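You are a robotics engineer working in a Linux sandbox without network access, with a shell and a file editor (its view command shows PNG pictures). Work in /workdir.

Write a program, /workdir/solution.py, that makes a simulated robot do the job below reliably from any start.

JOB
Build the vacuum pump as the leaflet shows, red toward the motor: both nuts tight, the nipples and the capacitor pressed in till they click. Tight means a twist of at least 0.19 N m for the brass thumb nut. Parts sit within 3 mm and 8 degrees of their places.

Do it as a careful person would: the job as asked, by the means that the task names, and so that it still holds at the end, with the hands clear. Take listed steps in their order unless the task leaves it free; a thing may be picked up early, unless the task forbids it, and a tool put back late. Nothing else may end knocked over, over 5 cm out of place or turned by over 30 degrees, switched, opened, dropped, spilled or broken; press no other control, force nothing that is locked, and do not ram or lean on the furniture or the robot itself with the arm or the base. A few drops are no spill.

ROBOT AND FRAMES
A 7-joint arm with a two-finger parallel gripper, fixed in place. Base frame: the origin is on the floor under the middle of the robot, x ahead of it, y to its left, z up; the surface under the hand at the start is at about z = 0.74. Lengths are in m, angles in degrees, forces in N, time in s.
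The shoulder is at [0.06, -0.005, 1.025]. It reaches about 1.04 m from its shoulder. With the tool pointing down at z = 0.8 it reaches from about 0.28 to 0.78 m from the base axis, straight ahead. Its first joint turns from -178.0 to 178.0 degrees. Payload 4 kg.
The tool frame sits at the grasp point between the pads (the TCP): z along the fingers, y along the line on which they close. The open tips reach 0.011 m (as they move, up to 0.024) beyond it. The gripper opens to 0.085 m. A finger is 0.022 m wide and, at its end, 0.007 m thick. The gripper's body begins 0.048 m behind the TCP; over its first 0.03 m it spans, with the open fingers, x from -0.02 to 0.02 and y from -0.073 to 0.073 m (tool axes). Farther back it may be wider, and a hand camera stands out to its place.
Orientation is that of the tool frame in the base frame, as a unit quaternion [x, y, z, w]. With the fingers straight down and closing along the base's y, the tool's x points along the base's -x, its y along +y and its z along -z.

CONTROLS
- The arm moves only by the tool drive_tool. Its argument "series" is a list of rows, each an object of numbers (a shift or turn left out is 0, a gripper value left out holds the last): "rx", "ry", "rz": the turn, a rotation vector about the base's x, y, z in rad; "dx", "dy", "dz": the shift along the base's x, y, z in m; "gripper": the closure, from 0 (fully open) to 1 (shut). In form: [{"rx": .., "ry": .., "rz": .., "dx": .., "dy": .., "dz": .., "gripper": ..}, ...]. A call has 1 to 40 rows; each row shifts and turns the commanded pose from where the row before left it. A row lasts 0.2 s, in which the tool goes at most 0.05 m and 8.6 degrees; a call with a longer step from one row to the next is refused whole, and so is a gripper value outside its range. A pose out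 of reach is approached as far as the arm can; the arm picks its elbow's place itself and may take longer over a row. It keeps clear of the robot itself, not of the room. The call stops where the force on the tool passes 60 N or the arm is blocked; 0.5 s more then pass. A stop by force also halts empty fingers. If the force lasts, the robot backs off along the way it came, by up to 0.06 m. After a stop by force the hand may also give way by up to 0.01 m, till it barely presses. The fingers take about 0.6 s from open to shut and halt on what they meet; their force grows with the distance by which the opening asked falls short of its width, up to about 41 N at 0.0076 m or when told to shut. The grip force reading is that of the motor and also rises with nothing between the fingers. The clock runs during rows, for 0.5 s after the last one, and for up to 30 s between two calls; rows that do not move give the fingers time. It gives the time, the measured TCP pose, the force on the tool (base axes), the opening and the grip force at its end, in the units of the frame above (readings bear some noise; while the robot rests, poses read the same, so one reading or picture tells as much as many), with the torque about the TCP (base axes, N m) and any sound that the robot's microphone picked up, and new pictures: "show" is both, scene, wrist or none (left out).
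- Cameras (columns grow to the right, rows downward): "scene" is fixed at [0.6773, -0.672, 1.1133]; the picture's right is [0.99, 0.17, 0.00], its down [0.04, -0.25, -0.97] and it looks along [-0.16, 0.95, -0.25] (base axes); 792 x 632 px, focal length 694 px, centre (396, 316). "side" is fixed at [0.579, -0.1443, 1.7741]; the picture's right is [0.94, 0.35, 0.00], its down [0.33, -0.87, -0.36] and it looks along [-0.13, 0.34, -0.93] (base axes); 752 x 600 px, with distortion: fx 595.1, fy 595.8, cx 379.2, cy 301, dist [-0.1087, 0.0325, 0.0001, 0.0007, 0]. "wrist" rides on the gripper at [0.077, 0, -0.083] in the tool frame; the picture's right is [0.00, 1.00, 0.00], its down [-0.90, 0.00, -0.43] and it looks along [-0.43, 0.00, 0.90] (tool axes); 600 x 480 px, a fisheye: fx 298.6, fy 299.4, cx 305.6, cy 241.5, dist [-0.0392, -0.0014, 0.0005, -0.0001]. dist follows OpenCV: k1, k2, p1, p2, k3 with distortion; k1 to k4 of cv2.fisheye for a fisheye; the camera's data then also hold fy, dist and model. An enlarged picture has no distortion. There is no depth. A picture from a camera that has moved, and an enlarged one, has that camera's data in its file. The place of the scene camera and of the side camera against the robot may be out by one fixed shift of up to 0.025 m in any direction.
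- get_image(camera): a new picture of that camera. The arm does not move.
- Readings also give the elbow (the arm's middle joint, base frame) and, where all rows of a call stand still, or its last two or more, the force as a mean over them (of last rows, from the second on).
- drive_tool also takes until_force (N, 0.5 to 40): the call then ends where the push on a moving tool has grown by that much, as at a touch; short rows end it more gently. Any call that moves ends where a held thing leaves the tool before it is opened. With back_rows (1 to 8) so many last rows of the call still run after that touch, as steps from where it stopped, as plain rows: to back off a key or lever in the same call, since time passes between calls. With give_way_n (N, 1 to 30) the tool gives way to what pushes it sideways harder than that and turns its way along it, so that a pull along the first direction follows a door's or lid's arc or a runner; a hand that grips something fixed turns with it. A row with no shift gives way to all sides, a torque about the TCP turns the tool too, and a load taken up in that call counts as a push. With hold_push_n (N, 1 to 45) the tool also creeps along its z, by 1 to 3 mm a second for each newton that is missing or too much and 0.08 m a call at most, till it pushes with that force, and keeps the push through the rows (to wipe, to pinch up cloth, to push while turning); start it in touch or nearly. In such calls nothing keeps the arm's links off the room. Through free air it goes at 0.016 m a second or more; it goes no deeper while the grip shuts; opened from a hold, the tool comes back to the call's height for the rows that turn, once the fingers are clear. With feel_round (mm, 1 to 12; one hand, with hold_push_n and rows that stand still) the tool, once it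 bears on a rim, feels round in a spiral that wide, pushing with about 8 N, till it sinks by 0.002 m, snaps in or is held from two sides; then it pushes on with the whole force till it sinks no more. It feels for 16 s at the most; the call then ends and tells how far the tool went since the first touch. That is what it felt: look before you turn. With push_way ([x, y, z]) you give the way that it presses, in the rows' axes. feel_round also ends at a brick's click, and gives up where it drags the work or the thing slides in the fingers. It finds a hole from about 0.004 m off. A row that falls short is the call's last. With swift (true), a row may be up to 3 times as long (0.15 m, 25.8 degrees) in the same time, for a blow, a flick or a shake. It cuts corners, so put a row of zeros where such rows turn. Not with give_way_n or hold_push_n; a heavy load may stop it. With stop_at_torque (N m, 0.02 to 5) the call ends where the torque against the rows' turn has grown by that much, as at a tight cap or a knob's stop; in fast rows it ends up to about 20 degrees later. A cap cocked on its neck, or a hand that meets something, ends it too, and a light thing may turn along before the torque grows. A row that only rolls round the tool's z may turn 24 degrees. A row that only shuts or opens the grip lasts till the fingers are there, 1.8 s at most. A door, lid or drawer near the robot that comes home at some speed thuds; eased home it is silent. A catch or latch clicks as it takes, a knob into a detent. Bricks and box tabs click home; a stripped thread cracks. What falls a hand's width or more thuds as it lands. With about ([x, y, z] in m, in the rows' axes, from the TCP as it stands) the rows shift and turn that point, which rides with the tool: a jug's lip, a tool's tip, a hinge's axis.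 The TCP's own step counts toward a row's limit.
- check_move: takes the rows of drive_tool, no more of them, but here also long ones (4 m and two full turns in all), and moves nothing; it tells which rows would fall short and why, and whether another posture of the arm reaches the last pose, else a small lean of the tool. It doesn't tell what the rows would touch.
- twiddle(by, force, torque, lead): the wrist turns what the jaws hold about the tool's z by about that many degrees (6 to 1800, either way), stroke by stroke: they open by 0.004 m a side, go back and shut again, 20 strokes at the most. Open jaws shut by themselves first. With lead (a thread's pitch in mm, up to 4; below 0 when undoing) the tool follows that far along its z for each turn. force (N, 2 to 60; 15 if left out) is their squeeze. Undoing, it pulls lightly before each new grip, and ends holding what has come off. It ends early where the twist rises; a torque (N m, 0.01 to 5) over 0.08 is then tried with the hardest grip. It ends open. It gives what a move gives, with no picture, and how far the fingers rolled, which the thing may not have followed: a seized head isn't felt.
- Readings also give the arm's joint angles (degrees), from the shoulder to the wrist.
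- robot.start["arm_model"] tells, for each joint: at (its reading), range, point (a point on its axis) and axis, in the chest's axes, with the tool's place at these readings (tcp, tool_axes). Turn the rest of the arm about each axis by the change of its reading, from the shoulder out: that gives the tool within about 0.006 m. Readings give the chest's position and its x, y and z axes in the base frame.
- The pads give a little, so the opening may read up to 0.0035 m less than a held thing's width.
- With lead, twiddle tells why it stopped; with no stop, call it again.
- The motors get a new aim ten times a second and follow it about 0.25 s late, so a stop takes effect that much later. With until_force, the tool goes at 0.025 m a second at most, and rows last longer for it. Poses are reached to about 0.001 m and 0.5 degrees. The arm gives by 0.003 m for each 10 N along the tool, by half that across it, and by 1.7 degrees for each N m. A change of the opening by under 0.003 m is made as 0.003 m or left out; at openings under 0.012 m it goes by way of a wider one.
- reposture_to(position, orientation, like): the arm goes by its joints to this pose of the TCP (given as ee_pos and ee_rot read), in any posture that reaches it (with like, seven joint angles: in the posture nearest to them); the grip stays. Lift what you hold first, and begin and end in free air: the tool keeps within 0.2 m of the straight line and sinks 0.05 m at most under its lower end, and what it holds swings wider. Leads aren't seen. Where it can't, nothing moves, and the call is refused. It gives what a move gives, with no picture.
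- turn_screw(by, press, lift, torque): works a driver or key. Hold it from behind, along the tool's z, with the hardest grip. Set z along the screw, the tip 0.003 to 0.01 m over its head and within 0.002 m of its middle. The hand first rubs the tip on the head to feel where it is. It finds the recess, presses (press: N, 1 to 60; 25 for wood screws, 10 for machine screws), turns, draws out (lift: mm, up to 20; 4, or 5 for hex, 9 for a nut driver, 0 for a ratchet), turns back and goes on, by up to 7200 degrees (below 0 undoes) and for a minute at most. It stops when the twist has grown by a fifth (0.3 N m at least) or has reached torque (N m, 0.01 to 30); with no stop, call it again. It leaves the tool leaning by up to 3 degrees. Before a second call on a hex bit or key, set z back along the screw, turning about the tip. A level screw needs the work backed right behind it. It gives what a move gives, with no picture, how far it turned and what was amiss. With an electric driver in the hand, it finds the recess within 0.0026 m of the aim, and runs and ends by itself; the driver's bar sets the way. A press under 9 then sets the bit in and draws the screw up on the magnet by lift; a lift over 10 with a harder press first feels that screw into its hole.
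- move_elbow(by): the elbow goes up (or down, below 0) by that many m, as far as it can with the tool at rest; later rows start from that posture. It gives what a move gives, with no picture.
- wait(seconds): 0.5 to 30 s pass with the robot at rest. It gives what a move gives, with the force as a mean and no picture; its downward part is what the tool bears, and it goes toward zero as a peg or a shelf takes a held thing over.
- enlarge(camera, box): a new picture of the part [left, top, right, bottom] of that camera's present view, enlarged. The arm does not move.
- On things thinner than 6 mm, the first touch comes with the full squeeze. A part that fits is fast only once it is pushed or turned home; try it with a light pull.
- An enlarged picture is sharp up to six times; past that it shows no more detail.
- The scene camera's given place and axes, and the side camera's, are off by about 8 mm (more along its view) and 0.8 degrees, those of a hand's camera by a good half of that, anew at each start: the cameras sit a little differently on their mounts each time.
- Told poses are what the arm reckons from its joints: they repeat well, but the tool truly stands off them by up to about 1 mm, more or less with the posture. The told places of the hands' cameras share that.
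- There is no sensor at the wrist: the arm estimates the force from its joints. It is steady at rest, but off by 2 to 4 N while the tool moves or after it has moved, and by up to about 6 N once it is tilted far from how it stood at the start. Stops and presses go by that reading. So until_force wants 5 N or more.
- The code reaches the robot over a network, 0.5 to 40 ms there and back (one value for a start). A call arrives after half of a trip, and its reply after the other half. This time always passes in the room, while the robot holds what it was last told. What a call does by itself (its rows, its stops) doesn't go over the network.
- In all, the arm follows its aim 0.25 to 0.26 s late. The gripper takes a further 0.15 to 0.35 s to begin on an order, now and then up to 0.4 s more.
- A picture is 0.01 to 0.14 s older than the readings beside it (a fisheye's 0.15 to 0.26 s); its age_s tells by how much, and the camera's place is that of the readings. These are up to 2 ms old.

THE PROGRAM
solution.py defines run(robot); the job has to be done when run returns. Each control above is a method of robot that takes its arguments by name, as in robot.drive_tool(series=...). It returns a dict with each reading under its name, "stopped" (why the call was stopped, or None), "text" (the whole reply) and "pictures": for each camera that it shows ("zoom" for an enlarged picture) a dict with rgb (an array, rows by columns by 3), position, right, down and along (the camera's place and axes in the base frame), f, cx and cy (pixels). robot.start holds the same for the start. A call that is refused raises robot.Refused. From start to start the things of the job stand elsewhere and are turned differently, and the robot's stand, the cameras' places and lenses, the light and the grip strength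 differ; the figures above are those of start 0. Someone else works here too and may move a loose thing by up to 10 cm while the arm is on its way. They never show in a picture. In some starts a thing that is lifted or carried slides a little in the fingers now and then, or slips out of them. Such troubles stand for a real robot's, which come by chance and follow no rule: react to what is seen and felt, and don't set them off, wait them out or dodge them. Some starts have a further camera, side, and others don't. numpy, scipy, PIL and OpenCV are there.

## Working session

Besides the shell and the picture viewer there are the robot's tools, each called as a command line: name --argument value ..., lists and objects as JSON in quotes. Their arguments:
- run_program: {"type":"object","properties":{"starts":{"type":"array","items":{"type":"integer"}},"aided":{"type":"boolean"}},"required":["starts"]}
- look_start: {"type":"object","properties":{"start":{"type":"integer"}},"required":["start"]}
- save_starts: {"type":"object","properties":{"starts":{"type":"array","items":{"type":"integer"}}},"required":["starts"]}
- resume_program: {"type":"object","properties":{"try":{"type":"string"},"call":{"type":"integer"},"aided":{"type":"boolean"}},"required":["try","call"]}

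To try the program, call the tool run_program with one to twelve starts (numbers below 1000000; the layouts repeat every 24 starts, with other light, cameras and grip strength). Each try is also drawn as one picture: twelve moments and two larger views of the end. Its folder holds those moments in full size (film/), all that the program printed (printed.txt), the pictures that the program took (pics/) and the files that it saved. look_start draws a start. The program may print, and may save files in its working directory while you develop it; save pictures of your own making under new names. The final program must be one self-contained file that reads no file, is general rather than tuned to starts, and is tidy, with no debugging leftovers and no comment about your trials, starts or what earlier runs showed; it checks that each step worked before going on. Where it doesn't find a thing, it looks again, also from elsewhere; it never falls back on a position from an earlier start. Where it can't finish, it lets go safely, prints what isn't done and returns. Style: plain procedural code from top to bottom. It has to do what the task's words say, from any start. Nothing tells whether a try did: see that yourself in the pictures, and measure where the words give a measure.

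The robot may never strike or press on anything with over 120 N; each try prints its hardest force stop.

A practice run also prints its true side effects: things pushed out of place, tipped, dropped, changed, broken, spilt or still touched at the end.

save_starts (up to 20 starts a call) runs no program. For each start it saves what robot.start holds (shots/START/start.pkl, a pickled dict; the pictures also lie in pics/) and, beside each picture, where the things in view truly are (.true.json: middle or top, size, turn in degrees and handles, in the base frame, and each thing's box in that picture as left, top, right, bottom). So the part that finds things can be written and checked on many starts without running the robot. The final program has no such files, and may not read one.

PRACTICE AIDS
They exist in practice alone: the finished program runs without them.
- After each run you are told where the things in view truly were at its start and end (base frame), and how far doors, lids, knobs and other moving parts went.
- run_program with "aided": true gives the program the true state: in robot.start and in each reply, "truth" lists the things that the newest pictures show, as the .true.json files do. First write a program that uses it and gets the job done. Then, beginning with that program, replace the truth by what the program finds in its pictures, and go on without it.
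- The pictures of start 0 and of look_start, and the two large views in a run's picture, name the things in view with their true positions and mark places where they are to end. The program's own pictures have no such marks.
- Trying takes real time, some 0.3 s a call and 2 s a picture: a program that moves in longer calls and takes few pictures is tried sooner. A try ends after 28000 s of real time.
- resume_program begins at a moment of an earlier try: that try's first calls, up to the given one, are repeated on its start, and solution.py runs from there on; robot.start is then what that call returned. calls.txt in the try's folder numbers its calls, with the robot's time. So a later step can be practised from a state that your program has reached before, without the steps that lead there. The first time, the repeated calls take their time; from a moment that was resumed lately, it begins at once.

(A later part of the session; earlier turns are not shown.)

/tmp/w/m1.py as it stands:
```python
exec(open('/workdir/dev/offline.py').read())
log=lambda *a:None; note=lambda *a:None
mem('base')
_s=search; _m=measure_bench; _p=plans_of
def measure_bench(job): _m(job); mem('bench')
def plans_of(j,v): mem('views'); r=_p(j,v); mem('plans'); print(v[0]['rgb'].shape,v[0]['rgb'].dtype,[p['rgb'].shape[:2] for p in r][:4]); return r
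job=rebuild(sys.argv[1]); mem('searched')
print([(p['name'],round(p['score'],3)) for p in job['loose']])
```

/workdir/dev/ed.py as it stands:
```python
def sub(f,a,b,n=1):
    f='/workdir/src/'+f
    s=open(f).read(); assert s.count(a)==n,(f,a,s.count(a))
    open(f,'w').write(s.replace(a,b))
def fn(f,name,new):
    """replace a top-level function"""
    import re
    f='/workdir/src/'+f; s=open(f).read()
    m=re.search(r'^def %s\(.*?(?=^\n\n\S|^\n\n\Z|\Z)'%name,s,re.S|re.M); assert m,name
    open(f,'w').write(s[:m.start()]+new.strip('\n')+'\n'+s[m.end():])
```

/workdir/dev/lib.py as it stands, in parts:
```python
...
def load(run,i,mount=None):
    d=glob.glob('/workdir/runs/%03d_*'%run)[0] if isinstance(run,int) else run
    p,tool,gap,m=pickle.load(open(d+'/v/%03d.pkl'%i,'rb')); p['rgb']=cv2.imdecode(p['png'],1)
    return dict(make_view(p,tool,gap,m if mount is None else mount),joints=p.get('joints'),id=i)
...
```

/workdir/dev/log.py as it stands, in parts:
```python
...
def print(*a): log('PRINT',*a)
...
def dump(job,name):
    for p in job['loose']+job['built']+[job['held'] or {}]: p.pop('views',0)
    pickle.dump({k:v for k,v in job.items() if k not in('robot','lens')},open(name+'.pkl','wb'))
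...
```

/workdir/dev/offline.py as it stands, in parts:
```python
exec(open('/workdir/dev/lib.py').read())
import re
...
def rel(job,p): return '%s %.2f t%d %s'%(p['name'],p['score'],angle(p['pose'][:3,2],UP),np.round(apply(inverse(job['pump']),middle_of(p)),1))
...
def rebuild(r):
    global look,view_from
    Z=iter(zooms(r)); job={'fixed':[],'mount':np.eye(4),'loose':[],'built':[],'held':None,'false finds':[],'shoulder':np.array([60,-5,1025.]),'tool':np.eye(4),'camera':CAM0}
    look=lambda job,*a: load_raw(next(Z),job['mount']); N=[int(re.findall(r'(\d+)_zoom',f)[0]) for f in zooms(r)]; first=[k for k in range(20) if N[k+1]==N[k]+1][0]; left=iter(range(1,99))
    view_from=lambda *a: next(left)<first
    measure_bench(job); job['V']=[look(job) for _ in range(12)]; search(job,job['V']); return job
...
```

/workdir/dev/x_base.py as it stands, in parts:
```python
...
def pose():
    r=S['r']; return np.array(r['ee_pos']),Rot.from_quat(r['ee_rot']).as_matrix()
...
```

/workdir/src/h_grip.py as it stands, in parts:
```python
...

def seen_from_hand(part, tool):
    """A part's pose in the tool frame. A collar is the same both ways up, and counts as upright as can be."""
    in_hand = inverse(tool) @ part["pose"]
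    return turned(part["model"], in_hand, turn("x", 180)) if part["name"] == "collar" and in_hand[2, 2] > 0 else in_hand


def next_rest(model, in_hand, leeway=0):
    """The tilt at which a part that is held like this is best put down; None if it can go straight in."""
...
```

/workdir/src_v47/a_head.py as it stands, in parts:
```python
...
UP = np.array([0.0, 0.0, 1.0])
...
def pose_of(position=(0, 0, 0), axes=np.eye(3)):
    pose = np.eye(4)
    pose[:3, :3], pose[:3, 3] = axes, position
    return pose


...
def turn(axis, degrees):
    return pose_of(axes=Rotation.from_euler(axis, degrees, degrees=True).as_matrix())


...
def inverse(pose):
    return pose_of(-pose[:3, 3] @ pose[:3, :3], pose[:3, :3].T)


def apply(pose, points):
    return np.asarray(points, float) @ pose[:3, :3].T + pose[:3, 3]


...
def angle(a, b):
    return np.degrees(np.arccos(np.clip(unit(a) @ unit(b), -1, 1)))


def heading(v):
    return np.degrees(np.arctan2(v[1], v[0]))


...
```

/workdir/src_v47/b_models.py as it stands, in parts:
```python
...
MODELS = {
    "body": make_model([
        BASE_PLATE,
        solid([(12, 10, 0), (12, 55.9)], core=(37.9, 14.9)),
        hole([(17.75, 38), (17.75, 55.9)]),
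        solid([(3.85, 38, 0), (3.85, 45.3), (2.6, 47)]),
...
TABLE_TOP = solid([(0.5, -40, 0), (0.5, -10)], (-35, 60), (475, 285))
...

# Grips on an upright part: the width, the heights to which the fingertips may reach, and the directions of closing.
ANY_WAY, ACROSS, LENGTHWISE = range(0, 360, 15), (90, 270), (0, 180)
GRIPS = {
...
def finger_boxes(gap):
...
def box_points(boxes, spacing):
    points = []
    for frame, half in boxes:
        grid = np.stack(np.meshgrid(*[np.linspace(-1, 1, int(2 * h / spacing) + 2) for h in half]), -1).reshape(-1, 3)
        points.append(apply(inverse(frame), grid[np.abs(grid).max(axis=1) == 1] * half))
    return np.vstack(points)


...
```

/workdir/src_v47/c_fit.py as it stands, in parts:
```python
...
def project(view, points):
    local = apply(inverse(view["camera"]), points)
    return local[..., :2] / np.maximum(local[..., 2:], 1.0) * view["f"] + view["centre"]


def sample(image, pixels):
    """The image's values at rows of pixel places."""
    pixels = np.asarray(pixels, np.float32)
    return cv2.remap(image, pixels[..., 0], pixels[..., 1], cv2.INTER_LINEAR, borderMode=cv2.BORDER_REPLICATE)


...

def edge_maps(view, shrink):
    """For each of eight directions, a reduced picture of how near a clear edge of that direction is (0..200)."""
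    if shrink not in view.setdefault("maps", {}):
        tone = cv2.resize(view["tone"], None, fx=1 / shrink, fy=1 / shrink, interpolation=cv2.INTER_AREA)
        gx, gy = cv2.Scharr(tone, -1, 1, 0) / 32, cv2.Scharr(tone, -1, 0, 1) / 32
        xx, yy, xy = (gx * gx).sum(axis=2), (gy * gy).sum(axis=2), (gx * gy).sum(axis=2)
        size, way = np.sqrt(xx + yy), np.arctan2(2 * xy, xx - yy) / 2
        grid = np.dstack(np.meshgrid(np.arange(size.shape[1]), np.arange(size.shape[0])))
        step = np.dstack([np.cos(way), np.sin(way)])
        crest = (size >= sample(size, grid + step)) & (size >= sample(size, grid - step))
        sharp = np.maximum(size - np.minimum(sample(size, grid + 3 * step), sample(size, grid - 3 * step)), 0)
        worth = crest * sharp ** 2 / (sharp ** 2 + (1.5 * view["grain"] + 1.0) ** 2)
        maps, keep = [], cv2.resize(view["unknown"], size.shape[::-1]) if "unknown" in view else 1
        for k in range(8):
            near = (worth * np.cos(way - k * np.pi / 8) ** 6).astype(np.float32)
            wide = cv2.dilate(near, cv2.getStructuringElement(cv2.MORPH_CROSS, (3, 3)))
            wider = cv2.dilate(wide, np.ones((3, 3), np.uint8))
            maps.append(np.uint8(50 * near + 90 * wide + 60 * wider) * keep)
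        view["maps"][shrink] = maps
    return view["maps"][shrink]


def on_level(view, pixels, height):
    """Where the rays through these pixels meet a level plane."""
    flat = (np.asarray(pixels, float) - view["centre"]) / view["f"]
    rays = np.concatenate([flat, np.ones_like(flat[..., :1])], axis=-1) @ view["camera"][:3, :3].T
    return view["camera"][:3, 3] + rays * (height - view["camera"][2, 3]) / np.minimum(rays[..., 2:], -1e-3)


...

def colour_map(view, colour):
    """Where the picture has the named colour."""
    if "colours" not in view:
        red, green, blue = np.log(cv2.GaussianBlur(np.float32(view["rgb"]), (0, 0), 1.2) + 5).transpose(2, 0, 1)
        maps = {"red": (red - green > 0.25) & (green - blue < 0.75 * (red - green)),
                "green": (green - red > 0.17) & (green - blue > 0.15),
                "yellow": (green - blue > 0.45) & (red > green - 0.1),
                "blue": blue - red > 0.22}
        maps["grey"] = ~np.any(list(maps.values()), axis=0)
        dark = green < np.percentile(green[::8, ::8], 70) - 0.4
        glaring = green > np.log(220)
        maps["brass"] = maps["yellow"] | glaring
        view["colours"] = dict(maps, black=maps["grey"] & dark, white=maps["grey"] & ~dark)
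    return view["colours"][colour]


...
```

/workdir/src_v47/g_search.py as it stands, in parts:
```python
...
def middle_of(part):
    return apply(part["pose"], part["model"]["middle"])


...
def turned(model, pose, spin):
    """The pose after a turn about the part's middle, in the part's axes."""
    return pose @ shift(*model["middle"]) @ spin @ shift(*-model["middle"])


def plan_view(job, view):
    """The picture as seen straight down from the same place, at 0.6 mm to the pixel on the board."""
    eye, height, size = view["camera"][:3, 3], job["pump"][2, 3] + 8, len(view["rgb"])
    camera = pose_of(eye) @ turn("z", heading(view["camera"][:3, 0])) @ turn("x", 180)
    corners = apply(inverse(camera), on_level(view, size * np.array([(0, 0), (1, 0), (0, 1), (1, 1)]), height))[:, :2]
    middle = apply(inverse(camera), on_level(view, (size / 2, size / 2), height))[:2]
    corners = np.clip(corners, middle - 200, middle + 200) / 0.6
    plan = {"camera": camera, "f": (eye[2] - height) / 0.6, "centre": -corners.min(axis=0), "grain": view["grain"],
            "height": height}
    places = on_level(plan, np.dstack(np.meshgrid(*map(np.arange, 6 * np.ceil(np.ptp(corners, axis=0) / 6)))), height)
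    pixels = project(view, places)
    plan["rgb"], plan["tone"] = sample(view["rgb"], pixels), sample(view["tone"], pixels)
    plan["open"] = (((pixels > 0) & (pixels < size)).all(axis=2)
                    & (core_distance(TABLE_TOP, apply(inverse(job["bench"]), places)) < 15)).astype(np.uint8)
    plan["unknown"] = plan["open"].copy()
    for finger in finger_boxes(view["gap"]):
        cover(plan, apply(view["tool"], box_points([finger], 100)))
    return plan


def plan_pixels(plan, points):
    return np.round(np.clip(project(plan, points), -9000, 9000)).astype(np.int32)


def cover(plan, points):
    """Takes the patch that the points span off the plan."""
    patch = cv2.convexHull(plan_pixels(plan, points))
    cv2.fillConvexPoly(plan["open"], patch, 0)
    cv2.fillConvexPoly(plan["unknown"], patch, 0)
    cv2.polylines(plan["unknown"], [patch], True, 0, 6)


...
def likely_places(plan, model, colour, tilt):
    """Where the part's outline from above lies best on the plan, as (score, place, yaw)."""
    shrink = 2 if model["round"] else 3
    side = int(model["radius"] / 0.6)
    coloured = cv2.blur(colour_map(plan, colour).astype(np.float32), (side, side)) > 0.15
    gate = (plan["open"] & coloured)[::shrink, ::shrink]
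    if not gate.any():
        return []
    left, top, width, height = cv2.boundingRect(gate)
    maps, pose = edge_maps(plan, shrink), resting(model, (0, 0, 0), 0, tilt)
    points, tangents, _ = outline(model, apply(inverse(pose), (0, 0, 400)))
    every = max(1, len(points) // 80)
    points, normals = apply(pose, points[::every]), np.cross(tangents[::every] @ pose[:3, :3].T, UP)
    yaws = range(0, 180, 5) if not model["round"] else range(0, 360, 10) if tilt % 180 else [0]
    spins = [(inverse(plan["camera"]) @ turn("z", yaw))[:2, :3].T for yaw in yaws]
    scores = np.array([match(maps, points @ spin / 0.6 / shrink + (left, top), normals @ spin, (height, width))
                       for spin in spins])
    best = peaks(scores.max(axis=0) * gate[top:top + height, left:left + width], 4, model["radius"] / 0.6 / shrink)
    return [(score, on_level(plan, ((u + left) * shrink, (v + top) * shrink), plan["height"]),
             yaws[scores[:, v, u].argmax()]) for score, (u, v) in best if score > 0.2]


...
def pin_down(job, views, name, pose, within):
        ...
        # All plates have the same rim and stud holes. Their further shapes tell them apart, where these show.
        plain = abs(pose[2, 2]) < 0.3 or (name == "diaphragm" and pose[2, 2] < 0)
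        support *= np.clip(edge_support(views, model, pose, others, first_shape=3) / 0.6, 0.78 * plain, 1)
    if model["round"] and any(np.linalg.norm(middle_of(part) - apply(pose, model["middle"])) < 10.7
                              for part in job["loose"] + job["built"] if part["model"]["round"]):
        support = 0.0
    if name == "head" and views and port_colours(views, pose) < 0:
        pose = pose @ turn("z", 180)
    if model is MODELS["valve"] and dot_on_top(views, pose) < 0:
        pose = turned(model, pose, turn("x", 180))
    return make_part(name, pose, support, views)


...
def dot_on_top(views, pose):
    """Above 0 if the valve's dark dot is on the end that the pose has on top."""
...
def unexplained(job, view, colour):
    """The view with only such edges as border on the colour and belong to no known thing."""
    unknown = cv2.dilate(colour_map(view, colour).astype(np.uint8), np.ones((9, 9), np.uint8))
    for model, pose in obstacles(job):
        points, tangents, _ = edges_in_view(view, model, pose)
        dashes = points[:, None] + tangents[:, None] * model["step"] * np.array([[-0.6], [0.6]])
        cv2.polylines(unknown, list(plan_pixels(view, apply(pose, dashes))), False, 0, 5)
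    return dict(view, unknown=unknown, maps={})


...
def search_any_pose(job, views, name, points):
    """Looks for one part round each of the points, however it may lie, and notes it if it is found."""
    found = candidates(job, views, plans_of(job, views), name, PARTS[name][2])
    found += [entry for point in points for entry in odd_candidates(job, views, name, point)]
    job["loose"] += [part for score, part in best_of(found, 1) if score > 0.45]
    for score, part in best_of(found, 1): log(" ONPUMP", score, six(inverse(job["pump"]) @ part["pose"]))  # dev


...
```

```bash
cd /workdir && cat > /tmp/w/e6.py <<'EOF'
exec(open('/workdir/dev/ed.py').read())
fn('c_fit.py','colour_map','''
COLOURS = ("red", "green", "yellow", "blue", "grey", "black", "white", "brass")


def colour_bits(rgb):
    """For each pixel a byte, with one bit for each of the colours."""
    red, green, blue = np.log(cv2.GaussianBlur(np.float32(rgb), (0, 0), 1.2) + 5).transpose(2, 0, 1)
    maps = {"red": (red - green > 0.25) & (green - blue < 0.75 * (red - green)),
            "green": (green - red > 0.17) & (green - blue > 0.15),
            "yellow": (green - blue > 0.45) & (red > green - 0.1),
            "blue": blue - red > 0.22}
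    grey = ~np.any(list(maps.values()), axis=0)
    dark, glaring = green < np.percentile(green[::8, ::8], 70) - 0.4, green > np.log(220)
    maps.update(grey=grey, black=grey & dark, white=grey & ~dark, brass=maps["yellow"] | glaring)
    return sum(np.uint8(maps[colour]) << bit for bit, colour in enumerate(COLOURS))


def colour_map(view, colour):
    """1 where the picture has the named colour, else 0."""
    if "colours" not in view:
        view["colours"] = colour_bits(view["rgb"])
    return (view["colours"] >> COLOURS.index(colour)) & 1
''')
fn('c_fit.py','edge_maps','''
def find_edges(tone, grain, shrink):
    """For each of eight directions, a reduced picture of how near a clear edge of that direction is (0..200)."""
    tone = cv2.resize(tone, None, fx=1 / shrink, fy=1 / shrink, interpolation=cv2.INTER_AREA)
    gx, gy = cv2.Scharr(tone, -1, 1, 0, scale=1 / 32), cv2.Scharr(tone, -1, 0, 1, scale=1 / 32)
    xx, yy, xy = (np.einsum("ijk,ijk->ij", *two) for two in ((gx, gx), (gy, gy), (gx, gy)))
    del tone, gx, gy
    size, way = np.sqrt(xx + yy), np.arctan2(2 * xy, xx - yy) / 2
    grid, step = np.dstack(np.indices(size.shape, np.float32)[::-1]), np.dstack([np.cos(way), np.sin(way)])
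    crest = (size >= sample(size, grid + step)) & (size >= sample(size, grid - step))
    sharp = np.maximum(size - np.minimum(sample(size, grid + 3 * step), sample(size, grid - 3 * step)), 0)
    worth, maps = crest * sharp ** 2 / (sharp ** 2 + (1.5 * grain + 1.0) ** 2), []
    for k in range(8):
        near = (worth * np.cos(way - k * np.pi / 8) ** 6).astype(np.float32)
        wide = cv2.dilate(near, cv2.getStructuringElement(cv2.MORPH_CROSS, (3, 3)))
        wider = cv2.dilate(wide, np.ones((3, 3), np.uint8))
        maps.append(np.uint8(50 * near + 90 * wide + 60 * wider))
    return np.array(maps)


def sift(maps, unknown):
    """Edge maps without the edges of known things."""
    return maps * cv2.resize(unknown, maps.shape[:0:-1])


def edge_maps(view, shrink):
    if shrink not in view.setdefault("maps", {}):
        maps = find_edges(view["tone"], view["grain"], shrink)
        view["maps"][shrink] = sift(maps, view["unknown"]) if "unknown" in view else maps
    return view["maps"][shrink]
''')
fn('g_search.py','plan_view','''
def plan_view(job, view):
    """The picture's colours and edges as seen straight down from its place, at 0.6 mm to the pixel on the board."""
    eye, height, size = view["camera"][:3, 3], job["pump"][2, 3] + 8, len(view["rgb"])
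    camera = pose_of(eye) @ turn("z", heading(view["camera"][:3, 0])) @ turn("x", 180)
    square = np.array([(-1, -1), (1, -1), (1, 1), (-1, 1)])
    corners = apply(inverse(camera), on_level(view, (square + 1) * size / 2, height))[:, :2]
    middle = apply(inverse(camera), on_level(view, (size / 2, size / 2), height))[:2]
    corners = np.clip(corners, middle - 200, middle + 200) / 0.6
    plan = {"camera": camera, "f": (eye[2] - height) / 0.6, "centre": -corners.min(axis=0), "height": height}
    marks = plan["centre"] + middle / 0.6 + 50 * square
    warp = cv2.getPerspectiveTransform(np.float32(project(view, on_level(plan, marks, height))), np.float32(marks))
    span = [6 * int(np.ceil(length / 6)) for length in np.ptp(corners, axis=0)]
    rgb, tone = (cv2.warpPerspective(view[key], warp, span, borderMode=cv2.BORDER_REPLICATE) for key in ("rgb", "tone"))
    plan["colours"] = colour_bits(rgb)
    plan["maps"] = {shrink: find_edges(tone, view["grain"], shrink) for shrink in (2, 3)}
    table = apply(job["bench"], np.c_[TABLE_TOP["at"] + square * (TABLE_TOP["core"] + 15), np.full(4, 8)])
    plan["open"] = cv2.fillConvexPoly(np.zeros(span[::-1], np.uint8), plan_pixels(plan, table), 1)
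    plan["open"] &= cv2.warpPerspective(np.ones((size, size), np.uint8), warp, span)
    plan["unknown"] = plan["open"].copy()
    for finger in finger_boxes(view["gap"]):
        cover(plan, apply(view["tool"], box_points([finger], 100)))
    return plan
''')
sub('g_search.py','maps, pose = edge_maps(plan, shrink), resting','maps, pose = sift(plan["maps"][shrink], plan["unknown"]), resting')
sub('g_search.py','colour_map(view, colour).astype(np.uint8)','colour_map(view, colour)')
EOF
python3 /tmp/w/e6.py; sed -i "s/,\[p\['rgb'\].shape\[:2\] for p in r\]\[:4\]//" /tmp/w/m1.py; cat >> /tmp/w/m1.py <<'EOF'
pts=[apply(job["bench"], (x, y, 8)) for x in np.linspace(-430,360,6) for y in (-110, 105)]
for name in ('collar','gasket'):
    job['loose']=[p for p in job['loose'] if p['name']!=name]
    search_any_pose(job,job['V'],name,pts); mem('any'); print(rel(job,job['loose'][-1]))
EOF
python3 /tmp/w/m1.py 047_start402
```

```text
base ['VmHWM:99', 'RssAnon:47', 'RssFile:51'] 0.5
bench ['VmHWM:169', 'RssAnon:48', 'RssFile:58'] 4.0
views ['VmHWM:174', 'RssAnon:116', 'RssFile:58'] 4.3
plans ['VmHWM:221', 'RssAnon:162', 'RssFile:59'] 5.4
(600, 600, 3) uint8
searched ['VmHWM:274', 'RssAnon:214', 'RssFile:59'] 19.0
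[('diaphragm', 0.845), ('chamber plate', 0.981), ('valve plate', 0.771), ('gasket', 0.939), ('head', 0.889), ('capacitor', 0.873), ('piston', 1.02), ('red nipple', 0.693), ('blue nipple', 0.644), ('nut', 0.872), ('nut', 0.927), ('red valve', 0.958), ('blue valve', 0.886), ('collar', 0.91), ('collar', 0.927)]
views ['VmHWM:274', 'RssAnon:214', 'RssFile:59'] 19.0
plans ['VmHWM:274', 'RssAnon:214', 'RssFile:59'] 20.2
(600, 600, 3) uint8
any ['VmHWM:299', 'RssAnon:229', 'RssFile:60'] 100.9
collar 0.93 t0 [ 89.9 -47.    4.5]
views ['VmHWM:299', 'RssAnon:229', 'RssFile:60'] 100.9
plans ['VmHWM:299', 'RssAnon:229', 'RssFile:60'] 102.2
(600, 600, 3) uint8
any ['VmHWM:299', 'RssAnon:229', 'RssFile:60'] 220.8
gasket 0.95 t178 [-219.7   64.9    9.2]
```

```bash
cd /workdir && cat > /tmp/w/e7.py <<'EOF'
exec(open('/workdir/dev/ed.py').read())
sub('b_models.py','''
# Grips on an upright part:''','''SAME_BOTH_WAYS_UP = ("chamber plate", "gasket", "collar")

# Grips on an upright part:''')
sub('g_search.py','''    if model is MODELS["valve"] and dot_on_top(views, pose) < 0:
''','''    if (name in SAME_BOTH_WAYS_UP and pose[2, 2] < 0) or (model is MODELS["valve"] and dot_on_top(views, pose) < 0):
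''')
fn('h_grip.py','seen_from_hand','''
def seen_from_hand(part, tool):
    """A part's pose in the tool frame. One that is the same both ways up counts as upright as can be."""
    in_hand = inverse(tool) @ part["pose"]
    overturn = part["name"] in SAME_BOTH_WAYS_UP and in_hand[2, 2] > 0
    return turned(part["model"], in_hand, turn("x", 180)) if overturn else in_hand
''')
EOF
python3 /tmp/w/e7.py; cat > /tmp/w/m2.py <<'EOF'
import sys
exec(open('/workdir/dev/offline.py').read().replace("exec(open('/workdir/dev/lib.py').read())","exec(open('/workdir/dev/lib.py').read().replace('/workdir/src/','/workdir/%s/'))"%sys.argv[1]))
log=lambda *a:None; note=lambda *a:None
R={}
for d in sorted(glob.glob('/workdir/runs/039*')+glob.glob('/workdir/runs/040*')+glob.glob('/workdir/runs/042*')):
    r=os.path.basename(d)
    try: job=rebuild(r)
    except Exception as e: print(r,repr(e)); continue
    R[r]=[(p['name'],p['score'],middle_of(p),angle(p['pose'][:3,2],UP)) for p in job['loose']]
pickle.dump(R,open('/tmp/w/m2_%s.pkl'%sys.argv[1],'wb'))
EOF
export OMP_NUM_THREADS=1 OPENBLAS_NUM_THREADS=1; python3 /tmp/w/m2.py src & python3 /tmp/w/m2.py src_v47; wait; python3 - <<'EOF'
import pickle,numpy as np
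A,B=[pickle.load(open('/tmp/w/m2_%s.pkl'%s,'rb')) for s in ('src_v47','src')]
for r in A:
    d=[(n,round(s,2)) for n,s,m,t in A[r] if not any(n==n2 and np.linalg.norm(m-m2)<4 for n2,_,m2,_ in B[r])]
    e=[(n,round(s,2)) for n,s,m,t in B[r] if not any(n==n2 and np.linalg.norm(m-m2)<4 for n2,_,m2,_ in A[r])]
    print(r,len(A[r]),len(B[r]),d,e,round(min(s for _,s,_,_ in B[r]),2),[(n,round(t)) for n,s,m,t in B[r] if t>120])
EOF
```

```text
039_start296 15 15 [] [] 0.6 []
039_start297 15 15 [] [] 0.55 []
039_start298 15 15 [] [] 0.45 []
039_start299 15 15 [] [] 0.56 []
039_start300 15 15 [] [] 0.62 []
039_start302 15 15 [] [] 0.53 []
040_start303 15 15 [] [] 0.57 []
040_start305 15 15 [] [] 0.56 []
040_start306 15 15 [] [] 0.62 []
040_start307 15 15 [] [] 0.61 []
040_start308 15 15 [] [] 0.64 []
040_start309 15 15 [] [] 0.61 []
042_start25 15 15 [] [] 0.51 []
042_start296 15 15 [] [] 0.62 []
042_start303 15 15 [] [] 0.58 []
042_start308 15 15 [] [] 0.63 []
042_start4 15 15 [] [] 0.5 []
042_start59 15 15 [] [] 0.52 []
```

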